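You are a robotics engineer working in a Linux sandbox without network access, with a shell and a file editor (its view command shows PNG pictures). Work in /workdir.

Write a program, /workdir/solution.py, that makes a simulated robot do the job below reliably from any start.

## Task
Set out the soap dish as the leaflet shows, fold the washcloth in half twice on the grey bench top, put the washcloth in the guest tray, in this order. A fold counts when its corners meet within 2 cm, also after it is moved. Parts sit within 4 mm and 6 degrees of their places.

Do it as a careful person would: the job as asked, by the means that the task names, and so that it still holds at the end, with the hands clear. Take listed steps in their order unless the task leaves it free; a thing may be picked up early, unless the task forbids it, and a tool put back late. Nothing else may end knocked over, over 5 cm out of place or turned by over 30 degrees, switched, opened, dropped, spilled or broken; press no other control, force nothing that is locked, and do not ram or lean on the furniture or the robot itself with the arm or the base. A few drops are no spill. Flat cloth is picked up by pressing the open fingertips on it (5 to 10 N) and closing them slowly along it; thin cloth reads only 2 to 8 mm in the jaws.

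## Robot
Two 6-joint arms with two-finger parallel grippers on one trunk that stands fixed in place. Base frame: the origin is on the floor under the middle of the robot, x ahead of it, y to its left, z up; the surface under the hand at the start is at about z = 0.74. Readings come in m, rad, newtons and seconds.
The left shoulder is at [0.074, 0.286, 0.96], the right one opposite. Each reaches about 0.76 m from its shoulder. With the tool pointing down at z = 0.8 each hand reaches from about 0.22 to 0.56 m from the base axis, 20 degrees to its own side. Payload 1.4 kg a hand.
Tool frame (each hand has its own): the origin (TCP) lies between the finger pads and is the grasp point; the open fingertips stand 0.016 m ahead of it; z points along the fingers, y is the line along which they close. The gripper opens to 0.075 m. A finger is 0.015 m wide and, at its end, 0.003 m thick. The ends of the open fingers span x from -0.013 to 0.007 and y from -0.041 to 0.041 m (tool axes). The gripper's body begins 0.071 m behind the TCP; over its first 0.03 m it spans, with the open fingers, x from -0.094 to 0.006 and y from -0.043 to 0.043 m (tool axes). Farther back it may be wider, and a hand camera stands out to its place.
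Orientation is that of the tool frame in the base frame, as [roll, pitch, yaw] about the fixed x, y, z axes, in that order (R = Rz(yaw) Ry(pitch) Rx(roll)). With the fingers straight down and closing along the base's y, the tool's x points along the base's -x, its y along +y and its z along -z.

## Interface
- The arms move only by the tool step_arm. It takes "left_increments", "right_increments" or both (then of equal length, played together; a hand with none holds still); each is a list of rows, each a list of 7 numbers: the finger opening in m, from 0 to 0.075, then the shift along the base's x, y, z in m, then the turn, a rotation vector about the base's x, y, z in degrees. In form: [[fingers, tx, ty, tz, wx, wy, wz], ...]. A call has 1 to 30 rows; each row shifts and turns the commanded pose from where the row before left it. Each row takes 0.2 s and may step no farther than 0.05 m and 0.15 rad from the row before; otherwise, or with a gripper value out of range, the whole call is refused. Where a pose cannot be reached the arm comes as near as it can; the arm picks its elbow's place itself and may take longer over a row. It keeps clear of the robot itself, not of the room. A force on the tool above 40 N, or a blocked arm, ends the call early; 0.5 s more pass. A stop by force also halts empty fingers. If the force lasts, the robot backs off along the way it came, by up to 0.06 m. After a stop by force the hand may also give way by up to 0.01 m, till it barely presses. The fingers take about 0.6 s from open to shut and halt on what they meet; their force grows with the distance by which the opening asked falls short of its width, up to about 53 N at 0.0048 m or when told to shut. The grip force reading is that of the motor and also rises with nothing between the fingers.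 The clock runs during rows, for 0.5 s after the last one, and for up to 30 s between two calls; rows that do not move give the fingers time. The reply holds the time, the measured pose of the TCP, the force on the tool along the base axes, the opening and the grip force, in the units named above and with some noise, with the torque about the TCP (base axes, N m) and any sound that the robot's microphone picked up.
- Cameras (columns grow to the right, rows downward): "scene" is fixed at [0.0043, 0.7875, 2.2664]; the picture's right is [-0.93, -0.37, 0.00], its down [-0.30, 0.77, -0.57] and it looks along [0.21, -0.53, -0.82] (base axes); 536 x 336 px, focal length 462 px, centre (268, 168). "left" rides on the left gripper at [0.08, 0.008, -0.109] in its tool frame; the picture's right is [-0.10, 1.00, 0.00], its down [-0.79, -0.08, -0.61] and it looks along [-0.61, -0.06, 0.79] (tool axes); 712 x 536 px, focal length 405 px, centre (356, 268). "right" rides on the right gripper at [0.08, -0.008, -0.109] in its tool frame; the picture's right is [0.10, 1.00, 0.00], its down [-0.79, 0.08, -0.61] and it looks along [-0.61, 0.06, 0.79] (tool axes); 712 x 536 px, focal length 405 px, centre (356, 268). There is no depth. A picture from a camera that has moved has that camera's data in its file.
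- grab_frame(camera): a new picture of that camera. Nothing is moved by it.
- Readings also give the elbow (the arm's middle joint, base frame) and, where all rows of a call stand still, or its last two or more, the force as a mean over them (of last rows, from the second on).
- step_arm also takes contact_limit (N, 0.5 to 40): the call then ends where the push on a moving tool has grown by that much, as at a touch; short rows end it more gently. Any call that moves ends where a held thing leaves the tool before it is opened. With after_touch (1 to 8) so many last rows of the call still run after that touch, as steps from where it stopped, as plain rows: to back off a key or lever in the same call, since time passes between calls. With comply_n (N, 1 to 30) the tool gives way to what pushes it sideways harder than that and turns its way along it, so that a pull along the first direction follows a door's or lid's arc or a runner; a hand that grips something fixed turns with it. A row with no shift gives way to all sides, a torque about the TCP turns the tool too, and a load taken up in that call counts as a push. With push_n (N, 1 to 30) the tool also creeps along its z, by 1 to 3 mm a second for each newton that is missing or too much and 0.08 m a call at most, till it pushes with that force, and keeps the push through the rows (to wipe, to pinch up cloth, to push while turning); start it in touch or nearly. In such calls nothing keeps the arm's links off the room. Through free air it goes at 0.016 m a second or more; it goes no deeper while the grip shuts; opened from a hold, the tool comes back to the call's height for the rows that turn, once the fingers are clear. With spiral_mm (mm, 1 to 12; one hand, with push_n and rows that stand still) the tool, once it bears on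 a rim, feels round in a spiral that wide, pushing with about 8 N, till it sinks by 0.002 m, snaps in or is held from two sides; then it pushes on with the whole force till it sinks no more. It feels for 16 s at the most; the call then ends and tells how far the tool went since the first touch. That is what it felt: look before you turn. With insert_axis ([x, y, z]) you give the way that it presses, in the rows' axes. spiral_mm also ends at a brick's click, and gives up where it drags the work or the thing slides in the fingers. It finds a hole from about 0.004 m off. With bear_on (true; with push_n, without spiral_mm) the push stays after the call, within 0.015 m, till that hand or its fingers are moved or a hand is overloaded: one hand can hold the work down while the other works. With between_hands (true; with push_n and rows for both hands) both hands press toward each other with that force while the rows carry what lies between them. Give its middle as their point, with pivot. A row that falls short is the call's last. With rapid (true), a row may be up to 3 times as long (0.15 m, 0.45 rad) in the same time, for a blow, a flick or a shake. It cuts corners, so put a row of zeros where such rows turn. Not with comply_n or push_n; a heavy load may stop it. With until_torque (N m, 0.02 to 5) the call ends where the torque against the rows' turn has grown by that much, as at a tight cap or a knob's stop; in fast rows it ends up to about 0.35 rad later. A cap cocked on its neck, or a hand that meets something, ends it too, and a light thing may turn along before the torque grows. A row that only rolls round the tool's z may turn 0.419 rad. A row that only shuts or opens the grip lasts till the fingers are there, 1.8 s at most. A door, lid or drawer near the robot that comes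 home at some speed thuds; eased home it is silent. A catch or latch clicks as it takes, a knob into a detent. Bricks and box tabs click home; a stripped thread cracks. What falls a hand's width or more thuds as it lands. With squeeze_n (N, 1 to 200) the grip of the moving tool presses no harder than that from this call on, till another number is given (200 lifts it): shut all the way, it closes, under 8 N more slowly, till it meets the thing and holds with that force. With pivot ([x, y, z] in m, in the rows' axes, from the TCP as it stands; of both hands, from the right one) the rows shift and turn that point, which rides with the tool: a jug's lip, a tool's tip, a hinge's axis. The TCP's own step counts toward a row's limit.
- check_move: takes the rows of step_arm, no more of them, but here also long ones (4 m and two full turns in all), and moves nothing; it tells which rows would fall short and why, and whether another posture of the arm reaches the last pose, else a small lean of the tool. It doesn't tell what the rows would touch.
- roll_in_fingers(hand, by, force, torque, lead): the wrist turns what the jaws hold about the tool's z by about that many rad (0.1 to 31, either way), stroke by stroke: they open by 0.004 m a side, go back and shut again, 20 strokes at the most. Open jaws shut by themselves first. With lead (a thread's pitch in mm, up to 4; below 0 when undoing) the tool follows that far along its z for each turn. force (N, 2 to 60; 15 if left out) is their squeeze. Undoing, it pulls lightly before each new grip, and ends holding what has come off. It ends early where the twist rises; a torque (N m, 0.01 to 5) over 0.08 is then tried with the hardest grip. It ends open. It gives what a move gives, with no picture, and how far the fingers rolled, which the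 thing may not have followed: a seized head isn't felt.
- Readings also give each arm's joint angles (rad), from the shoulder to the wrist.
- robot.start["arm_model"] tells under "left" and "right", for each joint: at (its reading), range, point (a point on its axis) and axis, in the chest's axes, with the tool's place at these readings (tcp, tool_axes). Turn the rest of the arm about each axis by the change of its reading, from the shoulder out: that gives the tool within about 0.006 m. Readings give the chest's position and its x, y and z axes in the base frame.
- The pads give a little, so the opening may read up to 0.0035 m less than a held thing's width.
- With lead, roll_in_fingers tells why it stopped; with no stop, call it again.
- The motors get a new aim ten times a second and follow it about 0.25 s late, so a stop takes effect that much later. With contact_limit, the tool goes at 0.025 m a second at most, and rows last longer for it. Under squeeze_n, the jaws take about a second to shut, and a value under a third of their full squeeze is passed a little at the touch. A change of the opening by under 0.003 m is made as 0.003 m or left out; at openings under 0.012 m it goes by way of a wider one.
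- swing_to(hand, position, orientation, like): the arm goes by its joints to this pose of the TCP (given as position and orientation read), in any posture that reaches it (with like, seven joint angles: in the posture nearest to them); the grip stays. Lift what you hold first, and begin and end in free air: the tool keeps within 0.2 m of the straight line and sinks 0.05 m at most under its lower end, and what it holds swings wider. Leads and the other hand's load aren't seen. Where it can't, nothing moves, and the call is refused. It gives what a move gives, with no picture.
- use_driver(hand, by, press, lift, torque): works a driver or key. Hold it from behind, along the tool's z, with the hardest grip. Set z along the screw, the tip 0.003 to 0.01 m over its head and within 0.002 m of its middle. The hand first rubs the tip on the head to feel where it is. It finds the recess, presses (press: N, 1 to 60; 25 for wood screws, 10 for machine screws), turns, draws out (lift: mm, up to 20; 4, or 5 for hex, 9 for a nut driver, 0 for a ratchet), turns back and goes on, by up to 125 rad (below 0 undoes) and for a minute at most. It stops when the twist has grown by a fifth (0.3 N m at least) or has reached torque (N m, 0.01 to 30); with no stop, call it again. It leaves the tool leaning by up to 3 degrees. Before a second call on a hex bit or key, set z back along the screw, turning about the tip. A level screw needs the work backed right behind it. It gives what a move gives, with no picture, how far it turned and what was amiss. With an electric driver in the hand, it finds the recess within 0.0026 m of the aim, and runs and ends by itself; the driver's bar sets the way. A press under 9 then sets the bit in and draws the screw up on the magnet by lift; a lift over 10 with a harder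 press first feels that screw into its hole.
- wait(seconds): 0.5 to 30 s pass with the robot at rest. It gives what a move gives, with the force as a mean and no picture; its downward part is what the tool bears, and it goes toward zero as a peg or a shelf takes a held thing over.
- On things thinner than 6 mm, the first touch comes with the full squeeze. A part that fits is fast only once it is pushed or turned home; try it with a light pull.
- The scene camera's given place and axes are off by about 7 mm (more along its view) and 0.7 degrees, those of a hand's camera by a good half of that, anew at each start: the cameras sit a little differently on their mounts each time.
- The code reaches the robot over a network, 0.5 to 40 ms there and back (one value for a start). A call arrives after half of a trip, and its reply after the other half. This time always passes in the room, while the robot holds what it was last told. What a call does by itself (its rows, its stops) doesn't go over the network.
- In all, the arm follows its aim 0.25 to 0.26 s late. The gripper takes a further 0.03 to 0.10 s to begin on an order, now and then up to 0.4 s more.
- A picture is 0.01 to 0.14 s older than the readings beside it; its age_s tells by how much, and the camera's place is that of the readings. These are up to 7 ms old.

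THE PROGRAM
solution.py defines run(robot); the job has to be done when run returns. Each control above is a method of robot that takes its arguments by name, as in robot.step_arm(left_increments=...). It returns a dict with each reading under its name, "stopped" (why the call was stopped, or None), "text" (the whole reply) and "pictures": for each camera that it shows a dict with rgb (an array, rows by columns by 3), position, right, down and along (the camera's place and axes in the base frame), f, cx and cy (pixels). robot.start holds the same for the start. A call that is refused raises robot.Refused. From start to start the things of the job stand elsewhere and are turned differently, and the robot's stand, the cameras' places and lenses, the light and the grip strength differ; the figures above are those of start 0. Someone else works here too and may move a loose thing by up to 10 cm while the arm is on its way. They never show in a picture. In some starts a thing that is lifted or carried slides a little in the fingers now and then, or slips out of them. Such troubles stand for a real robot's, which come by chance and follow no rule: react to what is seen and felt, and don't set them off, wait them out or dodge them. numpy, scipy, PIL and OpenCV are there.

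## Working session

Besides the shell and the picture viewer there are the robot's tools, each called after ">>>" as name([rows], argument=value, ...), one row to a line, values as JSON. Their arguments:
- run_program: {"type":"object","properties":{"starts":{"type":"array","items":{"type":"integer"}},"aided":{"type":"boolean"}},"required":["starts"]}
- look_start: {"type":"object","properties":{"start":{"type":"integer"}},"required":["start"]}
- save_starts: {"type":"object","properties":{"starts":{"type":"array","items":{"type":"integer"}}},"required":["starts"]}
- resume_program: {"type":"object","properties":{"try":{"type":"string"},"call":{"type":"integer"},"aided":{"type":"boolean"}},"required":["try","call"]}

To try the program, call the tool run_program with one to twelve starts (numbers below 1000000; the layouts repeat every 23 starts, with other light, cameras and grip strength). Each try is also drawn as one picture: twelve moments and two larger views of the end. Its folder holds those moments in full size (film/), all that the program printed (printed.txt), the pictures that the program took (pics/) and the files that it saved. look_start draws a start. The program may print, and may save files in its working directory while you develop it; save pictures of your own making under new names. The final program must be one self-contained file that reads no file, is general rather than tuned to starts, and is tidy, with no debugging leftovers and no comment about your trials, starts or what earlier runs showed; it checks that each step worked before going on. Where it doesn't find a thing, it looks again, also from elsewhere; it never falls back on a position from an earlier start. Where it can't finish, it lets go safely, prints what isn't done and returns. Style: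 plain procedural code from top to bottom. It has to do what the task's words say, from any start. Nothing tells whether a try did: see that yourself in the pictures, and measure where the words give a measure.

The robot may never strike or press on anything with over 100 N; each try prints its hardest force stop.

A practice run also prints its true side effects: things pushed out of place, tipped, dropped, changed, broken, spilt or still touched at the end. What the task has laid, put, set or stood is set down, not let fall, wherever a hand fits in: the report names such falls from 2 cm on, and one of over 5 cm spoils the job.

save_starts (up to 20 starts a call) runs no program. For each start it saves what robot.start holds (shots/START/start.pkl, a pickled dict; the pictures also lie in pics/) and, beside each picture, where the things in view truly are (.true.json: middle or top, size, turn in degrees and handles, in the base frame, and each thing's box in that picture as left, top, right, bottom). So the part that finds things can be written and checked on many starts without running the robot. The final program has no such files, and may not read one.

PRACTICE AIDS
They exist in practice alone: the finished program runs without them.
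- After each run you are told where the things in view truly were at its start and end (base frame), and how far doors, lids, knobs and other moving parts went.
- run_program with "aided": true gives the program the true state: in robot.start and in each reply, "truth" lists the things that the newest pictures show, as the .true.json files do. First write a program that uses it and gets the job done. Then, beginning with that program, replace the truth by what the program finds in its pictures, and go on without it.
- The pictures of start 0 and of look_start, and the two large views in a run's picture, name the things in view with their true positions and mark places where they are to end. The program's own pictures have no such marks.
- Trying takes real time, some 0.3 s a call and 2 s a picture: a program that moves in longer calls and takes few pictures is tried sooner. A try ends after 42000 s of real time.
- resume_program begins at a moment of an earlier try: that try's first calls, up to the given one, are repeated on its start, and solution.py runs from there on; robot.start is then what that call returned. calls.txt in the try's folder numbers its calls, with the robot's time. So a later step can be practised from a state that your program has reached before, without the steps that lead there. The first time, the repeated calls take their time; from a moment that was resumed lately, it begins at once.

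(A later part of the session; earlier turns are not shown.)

>>> run_program(starts=[127,128,129,130,131,132,133,134,135,136,137,138], aided=true)

```text
start 127: the program ran to its end; ended at 1145 s after 657 calls; force stops 0; side effects: none; picture: runs/044_start127/film.png
truly, at the start (base frame, m): guest tray middle [0.47, -0.227, 0.753], turned -13.0 degrees; soap dish middle [0.267, 0.277, 0.749], turned 141.0 degrees; slatted soap rest middle [0.526, 0.024, 0.751], turned 128.0 degrees; soap bar middle [0.417, 0.242, 0.753], turned 120.0 degrees; washcloth middle [0.379, 0.044, 0.758], its own corners [[0.395, 0.041, 0.743], [0.452, -0.054, 0.743], [0.238, 0.047, 0.745], [0.404, 0.175, 0.744]], 42% lying open; grey bench top top [0.535, -0.4, 0.74], turned -90.0 degrees; guest tray top [0.461, -0.265, 0.745], turned -13.0 degrees; long peg middle [0.455, -0.467, 0.783], turned -90.0 degrees; guest tray leaflet middle [0.74, 0.009, 0.873], turned -86.0 degrees
truly, at the end (base frame, m): guest tray middle [0.472, -0.23, 0.753], turned -14.0 degrees; soap dish middle [0.496, -0.132, 0.754], turned -14.0 degrees; slatted soap rest middle [0.496, -0.132, 0.76], turned -14.0 degrees; soap bar middle [0.494, -0.132, 0.784], turned -13.0 degrees; washcloth middle [0.454, -0.271, 0.757], its own corners [[0.513, -0.342, 0.76], [0.506, -0.357, 0.752], [0.503, -0.349, 0.748], [0.5, -0.329, 0.769]], 27% lying open; grey bench top top [0.535, -0.4, 0.74], turned -90.0 degrees; guest tray top [0.463, -0.268, 0.745], turned -14.0 degrees; long peg middle [0.455, -0.467, 0.783], turned -90.0 degrees; long peg middle [0.515, -0.491, 0.783], turned -90.0 degrees; long peg middle [0.455, -0.515, 0.783], turned -90.0 degrees; long peg block middle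 [0.485, -0.515, 0.75], turned -90.0 degrees; long peg middle [0.515, -0.539, 0.783], turned -90.0 degrees; long peg middle [0.455, -0.563, 0.783], turned -90.0 degrees; peg deck middle [0.3, -0.595, 0.762], turned -90.0 degrees; guest tray leaflet middle [0.74, 0.009, 0.873], turned -86.0 degrees
347 d[0,1,0]0/0 r[0,1,0]0/0 s[-2,0,0]1/0  s s F270 H9 ~6 Q14 ~13 s6,x-0,i8=14 t l S29 T76 s18,x-2,i10=29 ~13 lies True wall 108

start 128: the program ran to its end; ended at 1041 s after 615 calls; force stops 0; side effects: none; picture: runs/044_start128/film.png
truly, at the start (base frame, m): guest tray middle [0.446, -0.351, 0.753], turned -129.0 degrees; soap dish middle [0.563, -0.041, 0.749], turned 91.0 degrees; slatted soap rest middle [0.458, 0.155, 0.751], turned -73.0 degrees; soap bar middle [0.315, 0.186, 0.753], turned -113.0 degrees; washcloth middle [0.395, -0.042, 0.76], its own corners [[0.412, -0.041, 0.743], [0.473, -0.129, 0.743], [0.262, -0.039, 0.743], [0.401, 0.1, 0.744]], 37% lying open; grey bench top top [0.585, -0.5, 0.74], turned -90.0 degrees; guest tray top [0.416, -0.326, 0.745], turned -129.0 degrees; long peg middle [0.505, -0.567, 0.783], turned -90.0 degrees; guest tray leaflet middle [0.766, -0.181, 0.873], turned -87.0 degrees
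truly, at the end (base frame, m): guest tray middle [0.432, -0.337, 0.753], turned -129.0 degrees; soap dish middle [0.509, -0.4, 0.754], turned 51.0 degrees; slatted soap rest middle [0.509, -0.399, 0.76], turned -130.0 degrees; soap bar middle [0.508, -0.401, 0.784], turned -129.0 degrees; washcloth middle [0.397, -0.306, 0.762], its own corners [[0.407, -0.4, 0.759], [0.396, -0.395, 0.754], [0.397, -0.392, 0.748], [0.41, -0.38, 0.771]], 23% lying open; grey bench top top [0.585, -0.5, 0.74], turned -90.0 degrees; guest tray top [0.402, -0.312, 0.745], turned -129.0 degrees; long peg middle [0.505, -0.567, 0.783], turned -90.0 degrees; long peg middle [0.505, -0.615, 0.783], turned -90.0 degrees; long peg middle [0.565, -0.591, 0.783], turned -90.0 degrees; guest tray leaflet middle [0.766, -0.181, 0.873], turned -87.0 degrees; long peg block middle [0.535, -0.615, 0.75], turned -90.0 degrees; long peg middle [0.505, -0.663, 0.783], turned -90.0 degrees; long peg middle [0.565, -0.639, 0.783], turned -90.0 degrees; peg deck middle [0.35, -0.695, 0.762], turned -90.0 degrees
334 d[1,-1,0]0/0 r[0,-1,0]-1/0 s[2,-1,0]0/0  s F270 H6 ~15 Q15 ~15 s2,x8,i2=15 t t l S21 T64 s10,x7,i6=21 ~21 lies False wall 98

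start 129: the program ran to its end; ended at 1401 s after 785 calls; force stops 0; side effects: none; picture: runs/044_start129/film.png
truly, at the start (base frame, m): guest tray middle [0.504, -0.275, 0.753], turned 107.0 degrees; soap dish middle [0.595, 0.124, 0.749], turned -88.0 degrees; slatted soap rest middle [0.472, 0.2, 0.751], turned 160.0 degrees; soap bar middle [0.607, -0.031, 0.753], turned -177.0 degrees; washcloth middle [0.439, -0.006, 0.759], its own corners [[0.461, -0.001, 0.743], [0.522, -0.101, 0.743], [0.325, 0.009, 0.743], [0.47, 0.132, 0.744]], 39% lying open; grey bench top top [0.635, -0.45, 0.74], turned -90.0 degrees; guest tray top [0.541, -0.264, 0.745], turned 107.0 degrees
truly, at the end (base frame, m): guest tray middle [0.511, -0.275, 0.753], turned 107.0 degrees; soap dish middle [0.417, -0.305, 0.754], turned 107.0 degrees; slatted soap rest middle [0.414, -0.306, 0.76], turned 108.0 degrees; soap bar middle [0.415, -0.304, 0.784], turned 107.0 degrees; washcloth middle [0.422, 0.107, 0.754], its own corners [[0.486, 0.037, 0.765], [0.491, 0.04, 0.757], [0.468, 0.032, 0.747], [0.485, 0.042, 0.743]], 26% lying open; grey bench top top [0.635, -0.45, 0.74], turned -90.0 degrees; guest tray top [0.549, -0.264, 0.745], turned 107.0 degrees; long peg middle [0.555, -0.517, 0.783], turned -90.0 degrees; peg deck middle [0.4, -0.645, 0.762], turned -90.0 degrees; long peg middle [0.555, -0.565, 0.783], turned -90.0 degrees; long peg middle [0.555, -0.613, 0.783], turned -90.0 degrees; long peg middle [0.615, -0.541, 0.783], turned -90.0 degrees; long peg block middle [0.585, -0.565, 0.75], turned -90.0 degrees
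314 d[-1,-1,0]0/0 r[-1,2,0]1/0 s[0,0,0]0/0  s s s s s F268 H19 ~22 Q24 time up wall 135

start 130: the program ran to its end; ended at 1093 s after 630 calls; force stops 0; side effects: none; picture: runs/044_start130/film.png
truly, at the start (base frame, m): guest tray middle [0.509, -0.336, 0.753], turned 106.0 degrees; soap dish middle [0.381, 0.151, 0.749], turned -165.0 degrees; slatted soap rest middle [0.695, 0.081, 0.751], turned 3.0 degrees; soap bar middle [0.51, 0.141, 0.753], turned -103.0 degrees; washcloth middle [0.409, -0.04, 0.758], its own corners [[0.441, -0.038, 0.743], [0.488, -0.137, 0.743], [0.267, -0.045, 0.746], [0.412, 0.103, 0.744]], 43% lying open; grey bench top top [0.585, -0.5, 0.74], turned -90.0 degrees; guest tray top [0.547, -0.325, 0.745], turned 106.0 degrees; long peg middle [0.505, -0.567, 0.783], turned -90.0 degrees
truly, at the end (base frame, m): guest tray middle [0.509, -0.335, 0.753], turned 106.0 degrees; soap dish middle [0.413, -0.362, 0.754], turned 106.0 degrees; slatted soap rest middle [0.415, -0.362, 0.76], turned -74.0 degrees; soap bar middle [0.414, -0.361, 0.784], turned -73.0 degrees; washcloth middle [0.549, -0.316, 0.766], its own corners [[0.497, -0.39, 0.771], [0.492, -0.376, 0.769], [0.49, -0.375, 0.762], [0.517, -0.389, 0.781]], 22% lying open; guest tray top [0.546, -0.324, 0.745], turned 106.0 degrees; guest tray leaflet middle [0.793, -0.179, 0.873], turned -91.0 degrees; long peg middle [0.505, -0.567, 0.783], turned -90.0 degrees; long peg middle [0.565, -0.591, 0.783], turned -90.0 degrees; long peg middle [0.505, -0.615, 0.783], turned -90.0 degrees; long peg block middle [0.535, -0.615, 0.75], turned -90.0 degrees; long peg middle [0.565, -0.639, 0.783], turned -90.0 degrees; long peg middle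 [0.505, -0.663, 0.783], turned -90.0 degrees
342 d[1,0,0]0/0 r[0,-2,0]0/0 s[1,-2,0]1/0  s s F270 H12 ~14 Q23 ~20 s6,x11,i-3=23 t l S30 T64 s11,x18,i-2=30 ~19 lies False wall 107

start 131: the program ran to its end; ended at 1474 s after 806 calls; force stops 0; side effects: washcloth is still touched; picture: runs/044_start131/film.png
truly, at the start (base frame, m): guest tray middle [0.402, -0.207, 0.753], turned 176.0 degrees; soap dish middle [0.301, 0.261, 0.749], turned 16.0 degrees; slatted soap rest middle [0.525, 0.216, 0.751], turned 83.0 degrees; soap bar middle [0.485, 0.053, 0.753], turned 4.0 degrees; washcloth middle [0.359, 0.06, 0.758], its own corners [[0.391, 0.062, 0.743], [0.438, -0.037, 0.743], [0.217, 0.055, 0.746], [0.362, 0.204, 0.744]], 43% lying open; grey bench top top [0.535, -0.4, 0.74], turned -90.0 degrees; guest tray top [0.405, -0.168, 0.745], turned 176.0 degrees
truly, at the end (base frame, m): guest tray middle [0.401, -0.208, 0.753], turned 175.0 degrees; soap dish middle [0.393, -0.308, 0.754], turned 175.0 degrees; slatted soap rest middle [0.392, -0.309, 0.76], turned -5.0 degrees; soap bar middle [0.391, -0.309, 0.784], turned -4.0 degrees; washcloth middle [0.399, -0.141, 0.79], its own corners [[0.467, -0.173, 0.833], [0.464, -0.185, 0.835], [0.456, -0.185, 0.826], [0.45, -0.167, 0.835]], 19% lying open; grey bench top top [0.535, -0.4, 0.74], turned -90.0 degrees; guest tray top [0.404, -0.169, 0.745], turned 175.0 degrees; long peg middle [0.455, -0.467, 0.783], turned -90.0 degrees; long peg middle [0.515, -0.491, 0.783], turned -90.0 degrees; long peg middle [0.455, -0.515, 0.783], turned -90.0 degrees; guest tray leaflet middle [0.763, -0.074, 0.873], turned -89.0 degrees; long peg block middle [0.485, -0.515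, 0.75], turned -90.0 degrees; long peg middle [0.515, -0.539, 0.783], turned -90.0 degrees; long peg middle [0.455, -0.563, 0.783], turned -90.0 degrees; peg deck middle [0.3, -0.595, 0.762], turned -90.0 degrees
265 d[-1,0,0]0/0 r[0,1,0]0/0 s[1,1,0]1/0  s s s F270 H10 ~14 Q16 ~12 s9,x0,i9=16 t t l time up wall 136

start 132: the program ran to its end; ended at 989 s after 588 calls; force stops 0; side effects: none; picture: runs/044_start132/film.png
truly, at the start (base frame, m): guest tray middle [0.492, -0.37, 0.753], turned -91.0 degrees; soap dish middle [0.441, 0.166, 0.749], turned -65.0 degrees; slatted soap rest middle [0.622, -0.036, 0.751], turned -60.0 degrees; soap bar middle [0.541, 0.142, 0.753], turned -120.0 degrees; washcloth middle [0.468, -0.07, 0.758], its own corners [[0.478, -0.071, 0.743], [0.556, -0.155, 0.743], [0.337, -0.07, 0.743], [0.469, 0.076, 0.744]], 41% lying open; grey bench top top [0.635, -0.5, 0.74], turned -90.0 degrees; guest tray top [0.453, -0.369, 0.745], turned -91.0 degrees
truly, at the end (base frame, m): guest tray middle [0.484, -0.371, 0.753], turned -91.0 degrees; soap dish middle [0.583, -0.372, 0.754], turned -91.0 degrees; slatted soap rest middle [0.585, -0.373, 0.76], turned 88.0 degrees; soap bar middle [0.584, -0.375, 0.784], turned -91.0 degrees; washcloth middle [0.445, -0.37, 0.761], its own corners [[0.385, -0.438, 0.757], [0.36, -0.405, 0.754], [0.372, -0.425, 0.748], [0.388, -0.428, 0.764]], 25% lying open; grey bench top top [0.635, -0.5, 0.74], turned -90.0 degrees; guest tray top [0.445, -0.37, 0.745], turned -91.0 degrees; long peg middle [0.555, -0.567, 0.783], turned -90.0 degrees; long peg middle [0.555, -0.615, 0.783], turned -90.0 degrees; long peg middle [0.615, -0.591, 0.783], turned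 -90.0 degrees; long peg block middle [0.585, -0.615, 0.75], turned -90.0 degrees; long peg middle [0.615, -0.639, 0.783], turned -90.0 degrees; long peg middle [0.555, -0.663, 0.783], turned -90.0 degrees; guest tray leaflet middle [0.83, -0.227, 0.873], turned -98.0 degrees; peg deck middle [0.4, -0.695, 0.762], turned -90.0 degrees
350 d[-1,-1,0]0/0 r[0,1,0]-1/0 s[2,0,0]0/0  s F269 H26 ~29 Q26 ~30 s7,x7,i-5=26 t l S41 T64 s21,x17,i-5=41 ~10 lies False wall 93

start 133: the program ran to its end; ended at 1073 s after 616 calls; force stops 0; side effects: none; picture: runs/044_start133/film.png
truly, at the start (base frame, m): guest tray middle [0.538, -0.297, 0.753], turned 148.0 degrees; soap dish middle [0.536, 0.215, 0.749], turned -88.0 degrees; slatted soap rest middle [0.596, 0.084, 0.751], turned 80.0 degrees; soap bar middle [0.659, -0.051, 0.753], turned -34.0 degrees; washcloth middle [0.436, -0.006, 0.758], its own corners [[0.453, -0.005, 0.743], [0.516, -0.096, 0.743], [0.292, -0.023, 0.748], [0.467, 0.127, 0.744]], 46% lying open; grey bench top top [0.635, -0.45, 0.74], turned -90.0 degrees; guest tray top [0.558, -0.264, 0.745], turned 148.0 degrees
truly, at the end (base frame, m): guest tray middle [0.538, -0.297, 0.753], turned 148.0 degrees; soap dish middle [0.484, -0.382, 0.754], turned -32.0 degrees; slatted soap rest middle [0.483, -0.383, 0.76], turned -32.0 degrees; soap bar middle [0.481, -0.382, 0.784], turned -33.0 degrees; washcloth middle [0.545, -0.267, 0.758], its own corners [[0.562, -0.357, 0.761], [0.559, -0.358, 0.754], [0.576, -0.354, 0.753], [0.567, -0.346, 0.77]], 27% lying open; grey bench top top [0.635, -0.45, 0.74], turned -90.0 degrees; guest tray top [0.558, -0.264, 0.745], turned 148.0 degrees; long peg middle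 [0.555, -0.517, 0.783], turned -90.0 degrees; long peg middle [0.615, -0.541, 0.783], turned -90.0 degrees; long peg middle [0.555, -0.565, 0.783], turned -90.0 degrees; long peg block middle [0.585, -0.565, 0.75], turned -90.0 degrees; guest tray leaflet middle [0.83, -0.036, 0.873], turned -88.0 degrees; long peg middle [0.615, -0.589, 0.783], turned -90.0 degrees; long peg middle [0.555, -0.613, 0.783], turned -90.0 degrees; peg deck middle [0.4, -0.645, 0.762], turned -90.0 degrees
328 d[0,0,0]0/0 r[1,1,0]-1/0 s[2,0,0]-1/0  s s F266 H10 ~13 Q9 ~10 s0,x-3,i-2=9 t l S17 T76 s2,x-5,i-5=17 ~6 lies True wall 102

start 134: the program ran to its end; ended at 1605 s after 982 calls; force stops 1, the hardest at 40 N; side effects: none; picture: runs/044_start134/film.png
truly, at the start (base frame, m): guest tray middle [0.446, -0.273, 0.753], turned -77.0 degrees; soap dish middle [0.42, 0.285, 0.749], turned -155.0 degrees; slatted soap rest middle [0.573, 0.127, 0.751], turned -28.0 degrees; soap bar middle [0.591, -0.043, 0.753], turned -39.0 degrees; washcloth middle [0.409, 0.06, 0.758], its own corners [[0.441, 0.062, 0.743], [0.488, -0.037, 0.743], [0.267, 0.055, 0.746], [0.412, 0.203, 0.744]], 43% lying open; grey bench top top [0.585, -0.4, 0.74], turned -90.0 degrees; guest tray top [0.408, -0.282, 0.745], turned -77.0 degrees; long peg middle [0.505, -0.467, 0.783], turned -90.0 degrees
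truly, at the end (base frame, m): guest tray middle [0.446, -0.275, 0.753], turned -77.0 degrees; soap dish middle [0.543, -0.254, 0.754], turned 103.0 degrees; slatted soap rest middle [0.541, -0.256, 0.76], turned -77.0 degrees; soap bar middle [0.551, -0.265, 0.792], turned -75.0 degrees; washcloth middle [0.411, 0.164, 0.753], its own corners [[0.48, 0.104, 0.756], [0.479, 0.099, 0.75], [0.485, 0.103, 0.745], [0.47, 0.111, 0.763]], 26% lying open; grey bench top top [0.585, -0.4, 0.74], turned -90.0 degrees; guest tray top [0.408, -0.284, 0.745], turned -77.0 degrees; guest tray leaflet middle [0.764, -0.102, 0.873], turned -92.0 degrees
no soap 641 d[1,-1,0]0/0 r[3,-3,0]0/0 s[14,5,0]2/90  s F271 H12 ~11 Q15 ~13 s6,x-6,i1=15 t t t t S17 T64 s6,x-7,i2=17 wall 115

start 135: the program ran to its end; ended at 1399 s after 1041 calls; force stops 0; side effects: none; picture: runs/044_start135/film.png
truly, at the start (base frame, m): guest tray middle [0.46, -0.26, 0.753], turned 97.0 degrees; soap dish middle [0.532, 0.089, 0.749], turned 16.0 degrees; slatted soap rest middle [0.552, -0.031, 0.751], turned -6.0 degrees; soap bar middle [0.342, 0.22, 0.753], turned 156.0 degrees; washcloth middle [0.353, -0.015, 0.758], its own corners [[0.371, -0.018, 0.743], [0.431, -0.115, 0.743], [0.242, -0.006, 0.744], [0.361, 0.119, 0.744]], 39% lying open; grey bench top top [0.535, -0.45, 0.74], turned -90.0 degrees; guest tray top [0.498, -0.255, 0.745], turned 97.0 degrees
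truly, at the end (base frame, m): guest tray middle [0.46, -0.26, 0.753], turned 97.0 degrees; soap dish middle [0.36, -0.273, 0.754], turned 97.0 degrees; slatted soap rest middle [0.245, -0.345, 0.751], turned -29.0 degrees; soap bar middle [0.344, 0.221, 0.753], turned 155.0 degrees; washcloth middle [0.397, 0.049, 0.756], its own corners [[0.418, -0.04, 0.743], [0.505, 0.02, 0.746], [0.366, -0.044, 0.744], [0.26, 0.144, 0.751]], 33% lying open; grey bench top top [0.535, -0.45, 0.74], turned -90.0 degrees; guest tray top [0.498, -0.255, 0.745], turned 97.0 degrees; long peg middle [0.455, -0.517, 0.783], turned -90.0 degrees; long peg middle [0.455, -0.565, 0.783], turned -90.0 degrees; peg deck middle [0.3, -0.645, 0.762], turned -90.0 degrees; long peg block middle [0.485, -0.565, 0.75], turned -90.0 degrees; long peg middle [0.515, -0.541, 0.783], turned -90.0 degrees; long peg middle [0.455, -0.613, 0.783], turned -90.0 degrees; long peg middle [0.515, -0.589, 0.783], turned -90.0 degrees
no rest 426 d[-1,1,0]0/0 r[-58,124,-9]54/0 s[491,-41,-31]59/0  k k F106 H216 wall 111

start 136: the program ran to its end; ended at 1090 s after 637 calls; force stops 0; side effects: none; picture: runs/044_start136/film.png
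truly, at the start (base frame, m): guest tray middle [0.487, -0.231, 0.753], turned -13.0 degrees; soap dish middle [0.393, 0.255, 0.749], turned -161.0 degrees; slatted soap rest middle [0.643, 0.202, 0.751], turned -3.0 degrees; soap bar middle [0.602, 0.095, 0.753], turned 141.0 degrees; washcloth middle [0.394, 0.045, 0.759], its own corners [[0.406, 0.038, 0.743], [0.474, -0.045, 0.743], [0.26, 0.045, 0.743], [0.411, 0.185, 0.744]], 40% lying open; grey bench top top [0.585, -0.4, 0.74], turned -90.0 degrees; guest tray top [0.478, -0.269, 0.745], turned -13.0 degrees
truly, at the end (base frame, m): guest tray middle [0.489, -0.224, 0.753], turned -13.0 degrees; soap dish middle [0.513, -0.126, 0.754], turned 167.0 degrees; slatted soap rest middle [0.512, -0.127, 0.76], turned 167.0 degrees; soap bar middle [0.513, -0.125, 0.784], turned -14.0 degrees; washcloth middle [0.481, -0.261, 0.763], its own corners [[0.396, -0.294, 0.757], [0.401, -0.282, 0.753], [0.404, -0.274, 0.75], [0.417, -0.293, 0.769]], 23% lying open; grey bench top top [0.585, -0.4, 0.74], turned -90.0 degrees; guest tray top [0.48, -0.262, 0.745], turned -13.0 degrees; long peg middle [0.505, -0.467, 0.783], turned -90.0 degrees; long peg middle [0.565, -0.491, 0.783], turned -90.0 degrees; long peg middle [0.505, -0.515, 0.783], turned -90.0 degrees; long peg block middle [0.535, -0.515, 0.75], turned -90.0 degrees; long peg middle [0.565, -0.539, 0.783], turned -90.0 degrees; guest tray leaflet middle [0.795, -0.126, 0.873], turned -91.0 degrees; peg deck middle [0.35, -0.595, 0.762], turned -90.0 degrees
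378 d[1,1,0]0/0 r[1,0,0]0/0 s[1,2,0]-1/180  s F272 H13 ~6 Q21 ~13 s-0,x14,i4=21 t l S23 T64 s8,x14,i7=23 ~16 lies False wall 99

start 137: the program ran to its end; ended at 919 s after 537 calls; force stops 0; side effects: none; picture: runs/044_start137/film.png
truly, at the start (base frame, m): guest tray middle [0.526, -0.193, 0.753], turned 94.0 degrees; soap dish middle [0.627, 0.335, 0.749], turned -98.0 degrees; slatted soap rest middle [0.564, 0.102, 0.751], turned 123.0 degrees; soap bar middle [0.319, 0.311, 0.753], turned -102.0 degrees; washcloth middle [0.409, 0.11, 0.758], its own corners [[0.441, 0.112, 0.743], [0.488, 0.013, 0.743], [0.267, 0.105, 0.746], [0.412, 0.253, 0.744]], 43% lying open; grey bench top top [0.585, -0.35, 0.74], turned -90.0 degrees; guest tray top [0.565, -0.19, 0.745], turned 94.0 degrees
truly, at the end (base frame, m): guest tray middle [0.525, -0.192, 0.753], turned 94.0 degrees; soap dish middle [0.424, -0.198, 0.754], turned -86.0 degrees; slatted soap rest middle [0.425, -0.198, 0.76], turned 94.0 degrees; soap bar middle [0.425, -0.199, 0.784], turned 94.0 degrees; washcloth middle [0.566, -0.179, 0.76], its own corners [[0.507, -0.25, 0.761], [0.496, -0.244, 0.752], [0.504, -0.239, 0.748], [0.525, -0.25, 0.766]], 26% lying open; grey bench top top [0.585, -0.35, 0.74], turned -90.0 degrees; guest tray top [0.563, -0.189, 0.745], turned 94.0 degrees; guest tray leaflet middle [0.791, 0.023, 0.873], turned -90.0 degrees; long peg middle [0.505, -0.417, 0.783], turned -90.0 degrees; long peg middle [0.565, -0.441, 0.783], turned -90.0 degrees; long peg middle [0.505, -0.465, 0.783], turned -90.0 degrees; long peg block middle [0.535, -0.465, 0.75], turned -90.0 degrees; long peg middle [0.565, -0.489, 0.783], turned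 -90.0 degrees; long peg middle [0.505, -0.513, 0.783], turned -90.0 degrees
303 d[1,1,0]0/0 r[1,0,0]0/0 s[0,0,0]0/0  s F272 H4 ~7 Q18 ~17 s7,x8,i-2=18 t l S30 T76 s16,x9,i2=30 ~19 lies False wall 92

start 138: the program ran to its end; ended at 1006 s after 615 calls; force stops 0; side effects: none; picture: runs/044_start138/film.png
truly, at the start (base frame, m): guest tray middle [0.485, -0.297, 0.753], turned -57.0 degrees; soap dish middle [0.413, 0.224, 0.749], turned -151.0 degrees; slatted soap rest middle [0.559, -0.079, 0.751], turned -10.0 degrees; soap bar middle [0.637, 0.025, 0.753], turned 18.0 degrees; washcloth middle [0.409, 0.01, 0.758], its own corners [[0.441, 0.012, 0.743], [0.488, -0.087, 0.743], [0.267, 0.005, 0.746], [0.412, 0.153, 0.744]], 43% lying open; grey bench top top [0.585, -0.45, 0.74], turned -90.0 degrees; guest tray top [0.453, -0.319, 0.745], turned -57.0 degrees; long peg middle [0.505, -0.517, 0.783], turned -90.0 degrees; long peg middle [0.505, -0.565, 0.783], turned -90.0 degrees; long peg middle [0.565, -0.541, 0.783], turned -90.0 degrees
truly, at the end (base frame, m): guest tray middle [0.484, -0.297, 0.753], turned -57.0 degrees; soap dish middle [0.568, -0.243, 0.754], turned -57.0 degrees; slatted soap rest middle [0.566, -0.242, 0.76], turned 123.0 degrees; soap bar middle [0.568, -0.244, 0.784], turned 122.0 degrees; washcloth middle [0.452, -0.317, 0.762], its own corners [[0.436, -0.413, 0.758], [0.426, -0.405, 0.751], [0.427, -0.394, 0.748], [0.441, -0.395, 0.766]], 25% lying open; grey bench top top [0.585, -0.45, 0.74], turned -90.0 degrees; guest tray top [0.452, -0.318, 0.745], turned -57.0 degrees; long peg middle [0.505, -0.517, 0.783], turned -90.0 degrees; long peg middle [0.565, -0.541, 0.783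], turned -90.0 degrees; long peg middle [0.505, -0.565, 0.783], turned -90.0 degrees; long peg block middle [0.535, -0.565, 0.75], turned -90.0 degrees; long peg middle [0.565, -0.589, 0.783], turned -90.0 degrees; long peg middle [0.505, -0.613, 0.783], turned -90.0 degrees; guest tray leaflet middle [0.806, -0.238, 0.873], turned -94.0 degrees; peg deck middle [0.35, -0.645, 0.762], turned -90.0 degrees
382 d[0,0,0]0/0 r[-1,-1,0]0/0 s[1,-1,0]-1/0  s F265 H6 ~4 Q13 ~13 s3,x7,i4=13 t l S21 T64 s8,x10,i11=21 ~17 lies True wall 93
```

```bash
cd /workdir; for s in 127 128 130 131 132 133 134 136 137 138; do echo == $s; grep -E "CORNERS (quarter|left shut|propped|right shut|hanging|laid|stowed)|ways|laid r|layers|BOX tray|APART 2" runs/044_start$s/dbg.txt | cut -c1-190; done
```

```text
== 127
[579] CORNERS quarter x [-4,5,3,-3] y [-2,-4,0,7] z [3,9,15,24] xy 14 top 35 w 0.0 0.0
[584] APART 2 left 0.0126 [0.4673 0.0997 0.752 ] -0.0493 [-0.0205  0.012   0.2474] 
[612] CORNERS left shut x [-4,5,3,-5] y [-3,-5,1,6] z [3,9,15,24] xy 15 top 43 w 0.0082 0.0
[612] layers left 0.0082  
[620] CORNERS propped x [-6,4,9,-7] y [-4,-6,2,10] z [4,8,13,27] xy 19 top 107 w 0.0082 0.0696
[627] CORNERS right shut x [-13,-3,17,0] y [10,1,-8,-3] z [15,14,33,34] xy 35 top 46 w 0.0082 0.0094
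[627] layers right 0.0094  
[634] CORNERS hanging x [-11,0,13,-2] y [3,-3,-2,2] z [203,209,233,226] xy 24 top 233 w 0.0403 0.0091
[634] ways [41, 53, 4, 0] tray yaw -13
[639] CORNERS laid x [-14,-3,17,0] y [5,-1,-4,0] z [22,26,42,42] xy 33 top 54 w 0.0403 0.0091
[639] laid r: along 5.0 across -0.6 z -3.7 tilt 1.62 yaw -0.2 w 9.1 |   
[649] BOX tray (0.4605 -0.2704 0.7400 | -9.3) size [142. 146.] stray 4 gaps [3. 6. 6. 6.] corners [[379, -331], [516, -353], [545, -209], [402, -189]] well [ 0.4673 -0.2627  0.745 ] -0.0111 
[651] CORNERS stowed x [-1,3,7,-9] y [-5,-12,4,14] z [8,12,20,29] xy 29 top 36 w 0.0403 0.0
[657] APART 2 right 0.0127 [ 0.402  -0.1887  0.757 ] 2.9792 [ 0.0064 -0.013   0.2517] 
== 128
[503] CORNERS quarter x [-5,-2,4,4] y [-4,1,-6,8] z [4,9,15,25] xy 15 top 28 w 0.0 0.0
[508] APART 2 right 0.0148 [ 0.4765 -0.0109  0.752 ] -0.0510 [-0.0205  0.0125  0.2435] 
[532] CORNERS left shut x [-5,-1,4,0] y [-3,1,-6,8] z [4,9,15,25] xy 15 top 31 w 0.0058 0.0
[532] layers left 0.0058  
[574] CORNERS left shut x [-4,-1,5,-2] y [-4,1,-6,8] z [4,9,15,25] xy 16 top 35 w 0.0074 0.0
[574] layers left 0.0074  
[580] CORNERS propped x [-2,1,9,-8] y [-5,0,-5,9] z [4,9,16,25] xy 22 top 95 w 0.0074 0.0698
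[587] CORNERS right shut x [-2,1,10,-8] y [-4,-2,-1,8] z [18,24,34,33] xy 20 top 40 w 0.0074 0.0083
[587] layers right 0.0083  
[594] CORNERS hanging x [-1,2,8,-9] y [-9,-4,3,10] z [216,220,228,219] xy 20 top 228 w 0.0403 0.008
[594] ways [0, 22, 22, 7] tray yaw -129
[599] CORNERS laid x [-4,1,11,-8] y [-7,-5,2,9] z [36,42,50,48] xy 20 top 57 w 0.0403 0.008
[599] laid r: along 2.8 across -0.2 z 4.9 tilt 1.05 yaw -0.8 w 8.0 |   
[608] BOX tray (0.3896 -0.3032 0.7400 | -35.7) size [126. 139.] stray 8 gaps [ 4. 10.  7. 11.] corners [[313, -319], [394, -407], [481, -281], [370, -206]] well [ 0.3947 -0.313   0.745 ] -0.
[610] CORNERS stowed x [-4,-3,9,-2] y [-4,-7,-3,14] z [8,14,19,31] xy 21 top 52 w 0.0403 0.0
[615] APART 2 right 0.0208 [ 0.3698 -0.206   0.757 ] 2.5179 [-0.0058 -0.0171  0.2481] 
== 130
[552] CORNERS quarter x [-7,-5,1,9] y [-6,-1,-5,11] z [3,9,16,25] xy 23 top 28 w 0.0 0.0
[557] APART 2 right 0.0198 [ 0.4878 -0.0044  0.752 ] 0.0075 [-0.0222  0.0113  0.2488] 
[583] CORNERS left shut x [-7,-4,2,8] y [-6,0,-5,11] z [3,9,16,25] xy 23 top 37 w 0.0087 0.0
[583] layers left 0.0087  
[593] CORNERS propped x [-10,-4,6,9] y [-8,-1,-3,12] z [3,9,14,25] xy 28 top 97 w 0.0087 0.0696
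[600] CORNERS right shut x [-6,-3,6,3] y [-3,-3,-4,10] z [27,30,33,30] xy 16 top 37 w 0.0087 0.0087
[600] layers right 0.0087  
[607] CORNERS hanging x [-6,-4,5,5] y [-5,-2,0,7] z [228,227,231,222] xy 17 top 231 w 0.0399 0.0084
[607] ways [59, 2, 40, 43] tray yaw 106
[613] CORNERS laid x [-8,-6,8,6] y [-6,-1,-2,10] z [53,51,53,49] xy 21 top 60 w 0.0399 0.0084
[613] laid r: along 9.1 across 4.3 z 9.4 tilt 2.20 yaw 0.0 w 8.4 |   
[622] BOX tray (0.5600 -0.3150 0.7400 | 17.7) size [146. 118.] stray 9 gaps [12. 10. 12.  4.] corners [[500, -402], [648, -343], [607, -233], [485, -282]] well [ 0.5477 -0.3255  0.745 ] -0.0
[624] CORNERS stowed x [-10,-8,7,11] y [-7,-5,-4,15] z [22,29,31,41] xy 30 top 51 w 0.0399 0.0
[630] APART 2 right 0.0191 [ 0.6069 -0.2328  0.757 ] 1.8805 [-0.0397 -0.0662  0.3215] 
== 131
[703] CORNERS quarter x [-5,5,4,-4] y [-5,-4,0,9] z [3,10,16,24] xy 16 top 35 w 0.0 0.0
[708] APART 2 left 0.0118 [0.4684 0.0861 0.752 ] -0.0645 [-0.0178  0.0155  0.2458] 
[781] CORNERS left shut x [-4,5,4,-4] y [-4,-4,0,9] z [3,10,16,24] xy 16 top 41 w 0.0088 0.0
[781] layers left 0.0088  
[790] CORNERS propped x [-4,4,7,-7] y [-5,-6,0,11] z [3,9,14,26] xy 20 top 102 w 0.0084 0.07
[797] CORNERS right shut x [-4,5,7,-9] y [-7,-9,4,12] z [27,37,34,34] xy 25 top 41 w 0.0084 0.0088
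[797] layers right 0.0088  
[804] CORNERS hanging x [-3,4,7,-8] y [-9,-6,5,10] z [222,233,225,218] xy 20 top 233 w 0.0395 0.0084
[804] ways [27, 0, 30, 29] tray yaw 175
== 132
[510] CORNERS quarter x [7,-14,9,-2] y [3,-10,3,4] z [3,7,17,22] xy 26 top 35 w 0.0 0.0
[514] APART 2 right 0.0296 [ 0.469  -0.0037  0.752 ] -0.0023 [-0.0243  0.0117  0.2488] 
[542] CORNERS left shut x [6,-14,9,-2] y [3,-11,3,4] z [3,7,17,22] xy 27 top 38 w 0.0085 0.0
[542] layers left 0.0085  
[551] CORNERS propped x [5,-16,15,-3] y [-1,-12,5,7] z [3,10,12,20] xy 35 top 98 w 0.0085 0.0697
[558] CORNERS right shut x [-12,-10,19,2] y [4,-15,5,5] z [3,34,28,33] xy 35 top 39 w 0.0085 0.0122
[558] layers right 0.0122  
[565] CORNERS hanging x [-9,-13,19,3] y [-13,-5,8,10] z [204,248,235,234] xy 35 top 248 w 0.0405 0.0092
[565] ways [9, 28, 62, 0] tray yaw -91
[571] CORNERS laid x [-14,-12,20,6] y [3,-11,1,7] z [19,64,49,53] xy 34 top 64 w 0.0405 0.009
[571] laid r: along 6.9 across 6.1 z 7.9 tilt 1.38 yaw -0.5 w 9.0 |   
[580] BOX tray (0.4347 -0.3714 0.7400 | -0.7) size [144. 128.] stray 11 gaps [10.  5. 11. 13.] corners [[357, -429], [506, -442], [508, -297], [368, -318]] well [ 0.4389 -0.3728  0.745 ] -0.
[582] CORNERS stowed x [1,-19,14,4] y [-4,-17,9,12] z [8,14,17,24] xy 41 top 43 w 0.0405 0.0
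[588] APART 2 right 0.0103 [ 0.508 -0.297  0.757] 1.5591 [-0.0221 -0.0082  0.2444] 
== 133
[539] CORNERS quarter x [6,-3,1,-3] y [2,-3,-4,4] z [6,10,18,25] xy 9 top 32 w 0.0 0.0
[544] APART 2 left 0.0099 [0.4657 0.059  0.752 ] -0.0182 [-0.0198  0.0139  0.2482] 
[570] CORNERS left shut x [6,-2,1,-4] y [3,-2,-4,4] z [6,10,17,25] xy 10 top 44 w 0.0081 0.0
[570] layers left 0.0081  
[580] CORNERS propped x [11,-7,-1,-2] y [3,-4,-5,5] z [8,10,16,25] xy 19 top 104 w 0.0081 0.0694
[587] CORNERS right shut x [6,-4,-1,-3] y [5,-4,-4,4] z [20,35,39,39] xy 13 top 44 w 0.0081 0.0088
[587] layers right 0.0088  
[594] CORNERS hanging x [10,-4,-3,-3] y [1,-4,-2,5] z [217,232,238,230] xy 16 top 238 w 0.0401 0.0088
[594] ways [12, 3, 53, 48] tray yaw 147
[599] CORNERS laid x [8,-3,-4,-1] y [2,-5,-4,7] z [39,57,62,56] xy 13 top 63 w 0.0401 0.0088
[599] laid r: along 4.9 across 2.6 z 5.8 tilt 1.55 yaw -0.3 w 8.8 |   
[608] BOX tray (0.5393 -0.2677 0.7400 | -31.7) size [141. 144.] stray 4 gaps [15.  4.  1.  2.] corners [[436, -294], [561, -361], [641, -243], [519, -173]] well [ 0.552  -0.2667  0.745 ] -0.
[610] CORNERS stowed x [9,-4,-2,-3] y [5,-7,-5,7] z [13,14,21,30] xy 17 top 38 w 0.0401 0.0
[616] APART 2 right 0.0055 [ 0.5188 -0.1729  0.757 ] 2.5883 [-0.0044 -0.0175  0.2446] 
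== 134
[806] CORNERS quarter x [6,0,1,-7] y [-1,-5,0,7] z [5,10,16,23] xy 15 top 42 w 0.0 0.0
[811] APART 2 left 0.0132 [0.4678 0.0958 0.752 ] -0.0419 [-0.0179  0.0131  0.2502] 
[838] CORNERS left shut x [6,0,1,-8] y [-1,-6,-1,7] z [5,10,16,23] xy 16 top 54 w 0.0039 0.0
[838] layers left 0.0039  
[885] CORNERS left shut x [6,0,1,-8] y [-1,-5,0,7] z [5,10,16,23] xy 16 top 50 w 0.0036 0.0
[885] layers left 0.0036  
[925] CORNERS left shut x [6,1,1,-8] y [-1,-6,-1,7] z [5,10,16,23] xy 16 top 51 w 0.0055 0.0
[925] layers left 0.0055  
[964] CORNERS left shut x [7,1,2,-9] y [-1,-5,0,7] z [5,10,16,23] xy 17 top 48 w 0.0041 0.0
[964] layers left 0.0041  
[981] CORNERS stowed x [7,1,2,-9] y [-1,-5,0,7] z [5,10,16,23] xy 17 top 42 w 0.0 0.0
== 136
[555] CORNERS quarter x [-12,-2,6,7] y [-2,3,-7,7] z [3,7,12,20] xy 21 top 33 w 0.0 0.0
[560] APART 2 left 0.0134 [0.4771 0.0894 0.752 ] -0.0372 [-0.0204  0.013   0.2477] 
[589] CORNERS left shut x [-11,-1,7,7] y [-2,3,-7,7] z [3,7,12,19] xy 20 top 35 w 0.0071 0.0
[589] layers left 0.0071  
[599] CORNERS propped x [-11,-1,11,-1] y [-5,1,-6,9] z [4,5,9,20] xy 22 top 96 w 0.0071 0.0695
[606] CORNERS right shut x [-17,2,17,-2] y [9,-7,-7,5] z [17,28,37,31] xy 38 top 43 w 0.0071 0.009
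[606] layers right 0.0090  
[613] CORNERS hanging x [-12,3,12,-3] y [3,-6,-3,6] z [202,223,233,218] xy 25 top 233 w 0.0401 0.0088
[613] ways [38, 34, 0, 1] tray yaw -13
[619] CORNERS laid x [-17,1,17,-1] y [4,-8,-4,7] z [41,55,63,54] xy 35 top 67 w 0.0401 0.0088
[619] laid r: along 9.1 across 0.7 z 10.2 tilt 2.39 yaw -0.9 w 8.8 |   
[629] BOX tray (0.4887 -0.2594 0.7400 | -16.9) size [138. 125.] stray 6 gaps [6. 9. 8. 2.] corners [[392, -294], [542, -342], [570, -209], [451, -193]] well [ 0.4831 -0.2591  0.745 ] -0.0195
[631] CORNERS stowed x [-11,-3,10,4] y [-3,-4,-6,14] z [10,13,17,29] xy 23 top 51 w 0.0401 0.0
[637] APART 2 right 0.0156 [ 0.5697 -0.2091  0.757 ] 1.2760 [-0.0235 -0.0055  0.2427] 
== 137
[457] CORNERS quarter x [-5,-4,1,7] y [-4,-3,-3,10] z [3,9,15,21] xy 18 top 32 w 0.0 0.0
[462] APART 2 left 0.0170 [0.4833 0.1496 0.752 ] -0.0108 [-0.0214  0.0125  0.2475] 
[492] CORNERS left shut x [-5,-3,2,5] y [-4,-4,-3,10] z [3,9,15,21] xy 16 top 38 w 0.0078 0.0
[492] layers left 0.0078  
[502] CORNERS propped x [-5,-3,4,4] y [-4,-4,-3,10] z [3,8,14,22] xy 17 top 100 w 0.0078 0.0694
[509] CORNERS right shut x [-8,1,6,2] y [-2,-6,-3,10] z [13,22,27,27] xy 16 top 38 w 0.0078 0.0086
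[509] layers right 0.0086  
[515] CORNERS hanging x [-5,0,4,1] y [-5,-7,0,12] z [198,211,216,211] xy 18 top 216 w 0.0398 0.0086
[515] ways [67, 2, 34, 57] tray yaw 94
[521] CORNERS laid x [-10,0,7,4] y [-6,-7,0,13] z [41,53,54,52] xy 23 top 66 w 0.0398 0.0086
[521] laid r: along 11.8 across 1.7 z 11.4 tilt 2.85 yaw -1.0 w 8.6 |   
[530] BOX tray (0.5609 -0.1758 0.7400 | 5.6) size [150. 134.] stray 8 gaps [10.  6. 12.  5.] corners [[486, -250], [642, -235], [627, -94], [488, -124]] well [ 0.5548 -0.1908  0.745 ] -0.007
[532] CORNERS stowed x [-7,-2,4,5] y [-4,-12,-1,17] z [8,12,21,26] xy 30 top 44 w 0.0398 0.0
[537] APART 2 right 0.0191 [ 0.6271 -0.0943  0.757 ] 1.6689 [-0.2232  0.0178  0.2516] 
== 138
[538] CORNERS quarter x [-7,-1,5,3] y [-2,-1,-5,8] z [3,9,16,22] xy 13 top 29 w 0.0 0.0
[543] APART 2 left 0.0129 [0.4719 0.0384 0.752 ] -0.0679 [-0.0197  0.0162  0.2496] 
[569] CORNERS left shut x [-6,0,5,1] y [-3,-1,-4,8] z [3,9,16,22] xy 13 top 36 w 0.0083 0.0
[569] layers left 0.0083  
[578] CORNERS propped x [-6,0,10,-5] y [-3,-1,-3,8] z [3,7,14,22] xy 19 top 99 w 0.0083 0.0698
[585] CORNERS right shut x [-6,2,13,-9] y [-2,-5,-1,8] z [18,24,34,38] xy 24 top 42 w 0.0083 0.0086
[585] layers right 0.0086  
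[592] CORNERS hanging x [-4,3,12,-10] y [-7,-6,2,11] z [210,219,226,222] xy 24 top 226 w 0.0403 0.0086
[592] ways [30, 32, 62, 0] tray yaw -57
[598] CORNERS laid x [-7,2,14,-9] y [-4,-5,0,9] z [37,45,53,57] xy 25 top 59 w 0.0403 0.0083
[598] laid r: along 2.6 across 3.0 z 5.0 tilt 1.14 yaw 0.2 w 8.3 |   
[607] BOX tray (0.4649 -0.3197 0.7400 | 34.2) size [141. 132.] stray 7 gaps [6. 9. 9. 5.] corners [[443, -419], [561, -330], [485, -229], [371, -300]] well [ 0.4641 -0.3217  0.745 ] -0.0197 
[609] CORNERS stowed x [-9,-1,11,-1] y [0,-7,-3,11] z [8,11,18,26] xy 21 top 44 w 0.0403 0.0
[615] APART 2 right 0.0170 [ 0.4853 -0.2295  0.757 ] 2.1675 [-0.01   -0.0155  0.2466] 
```

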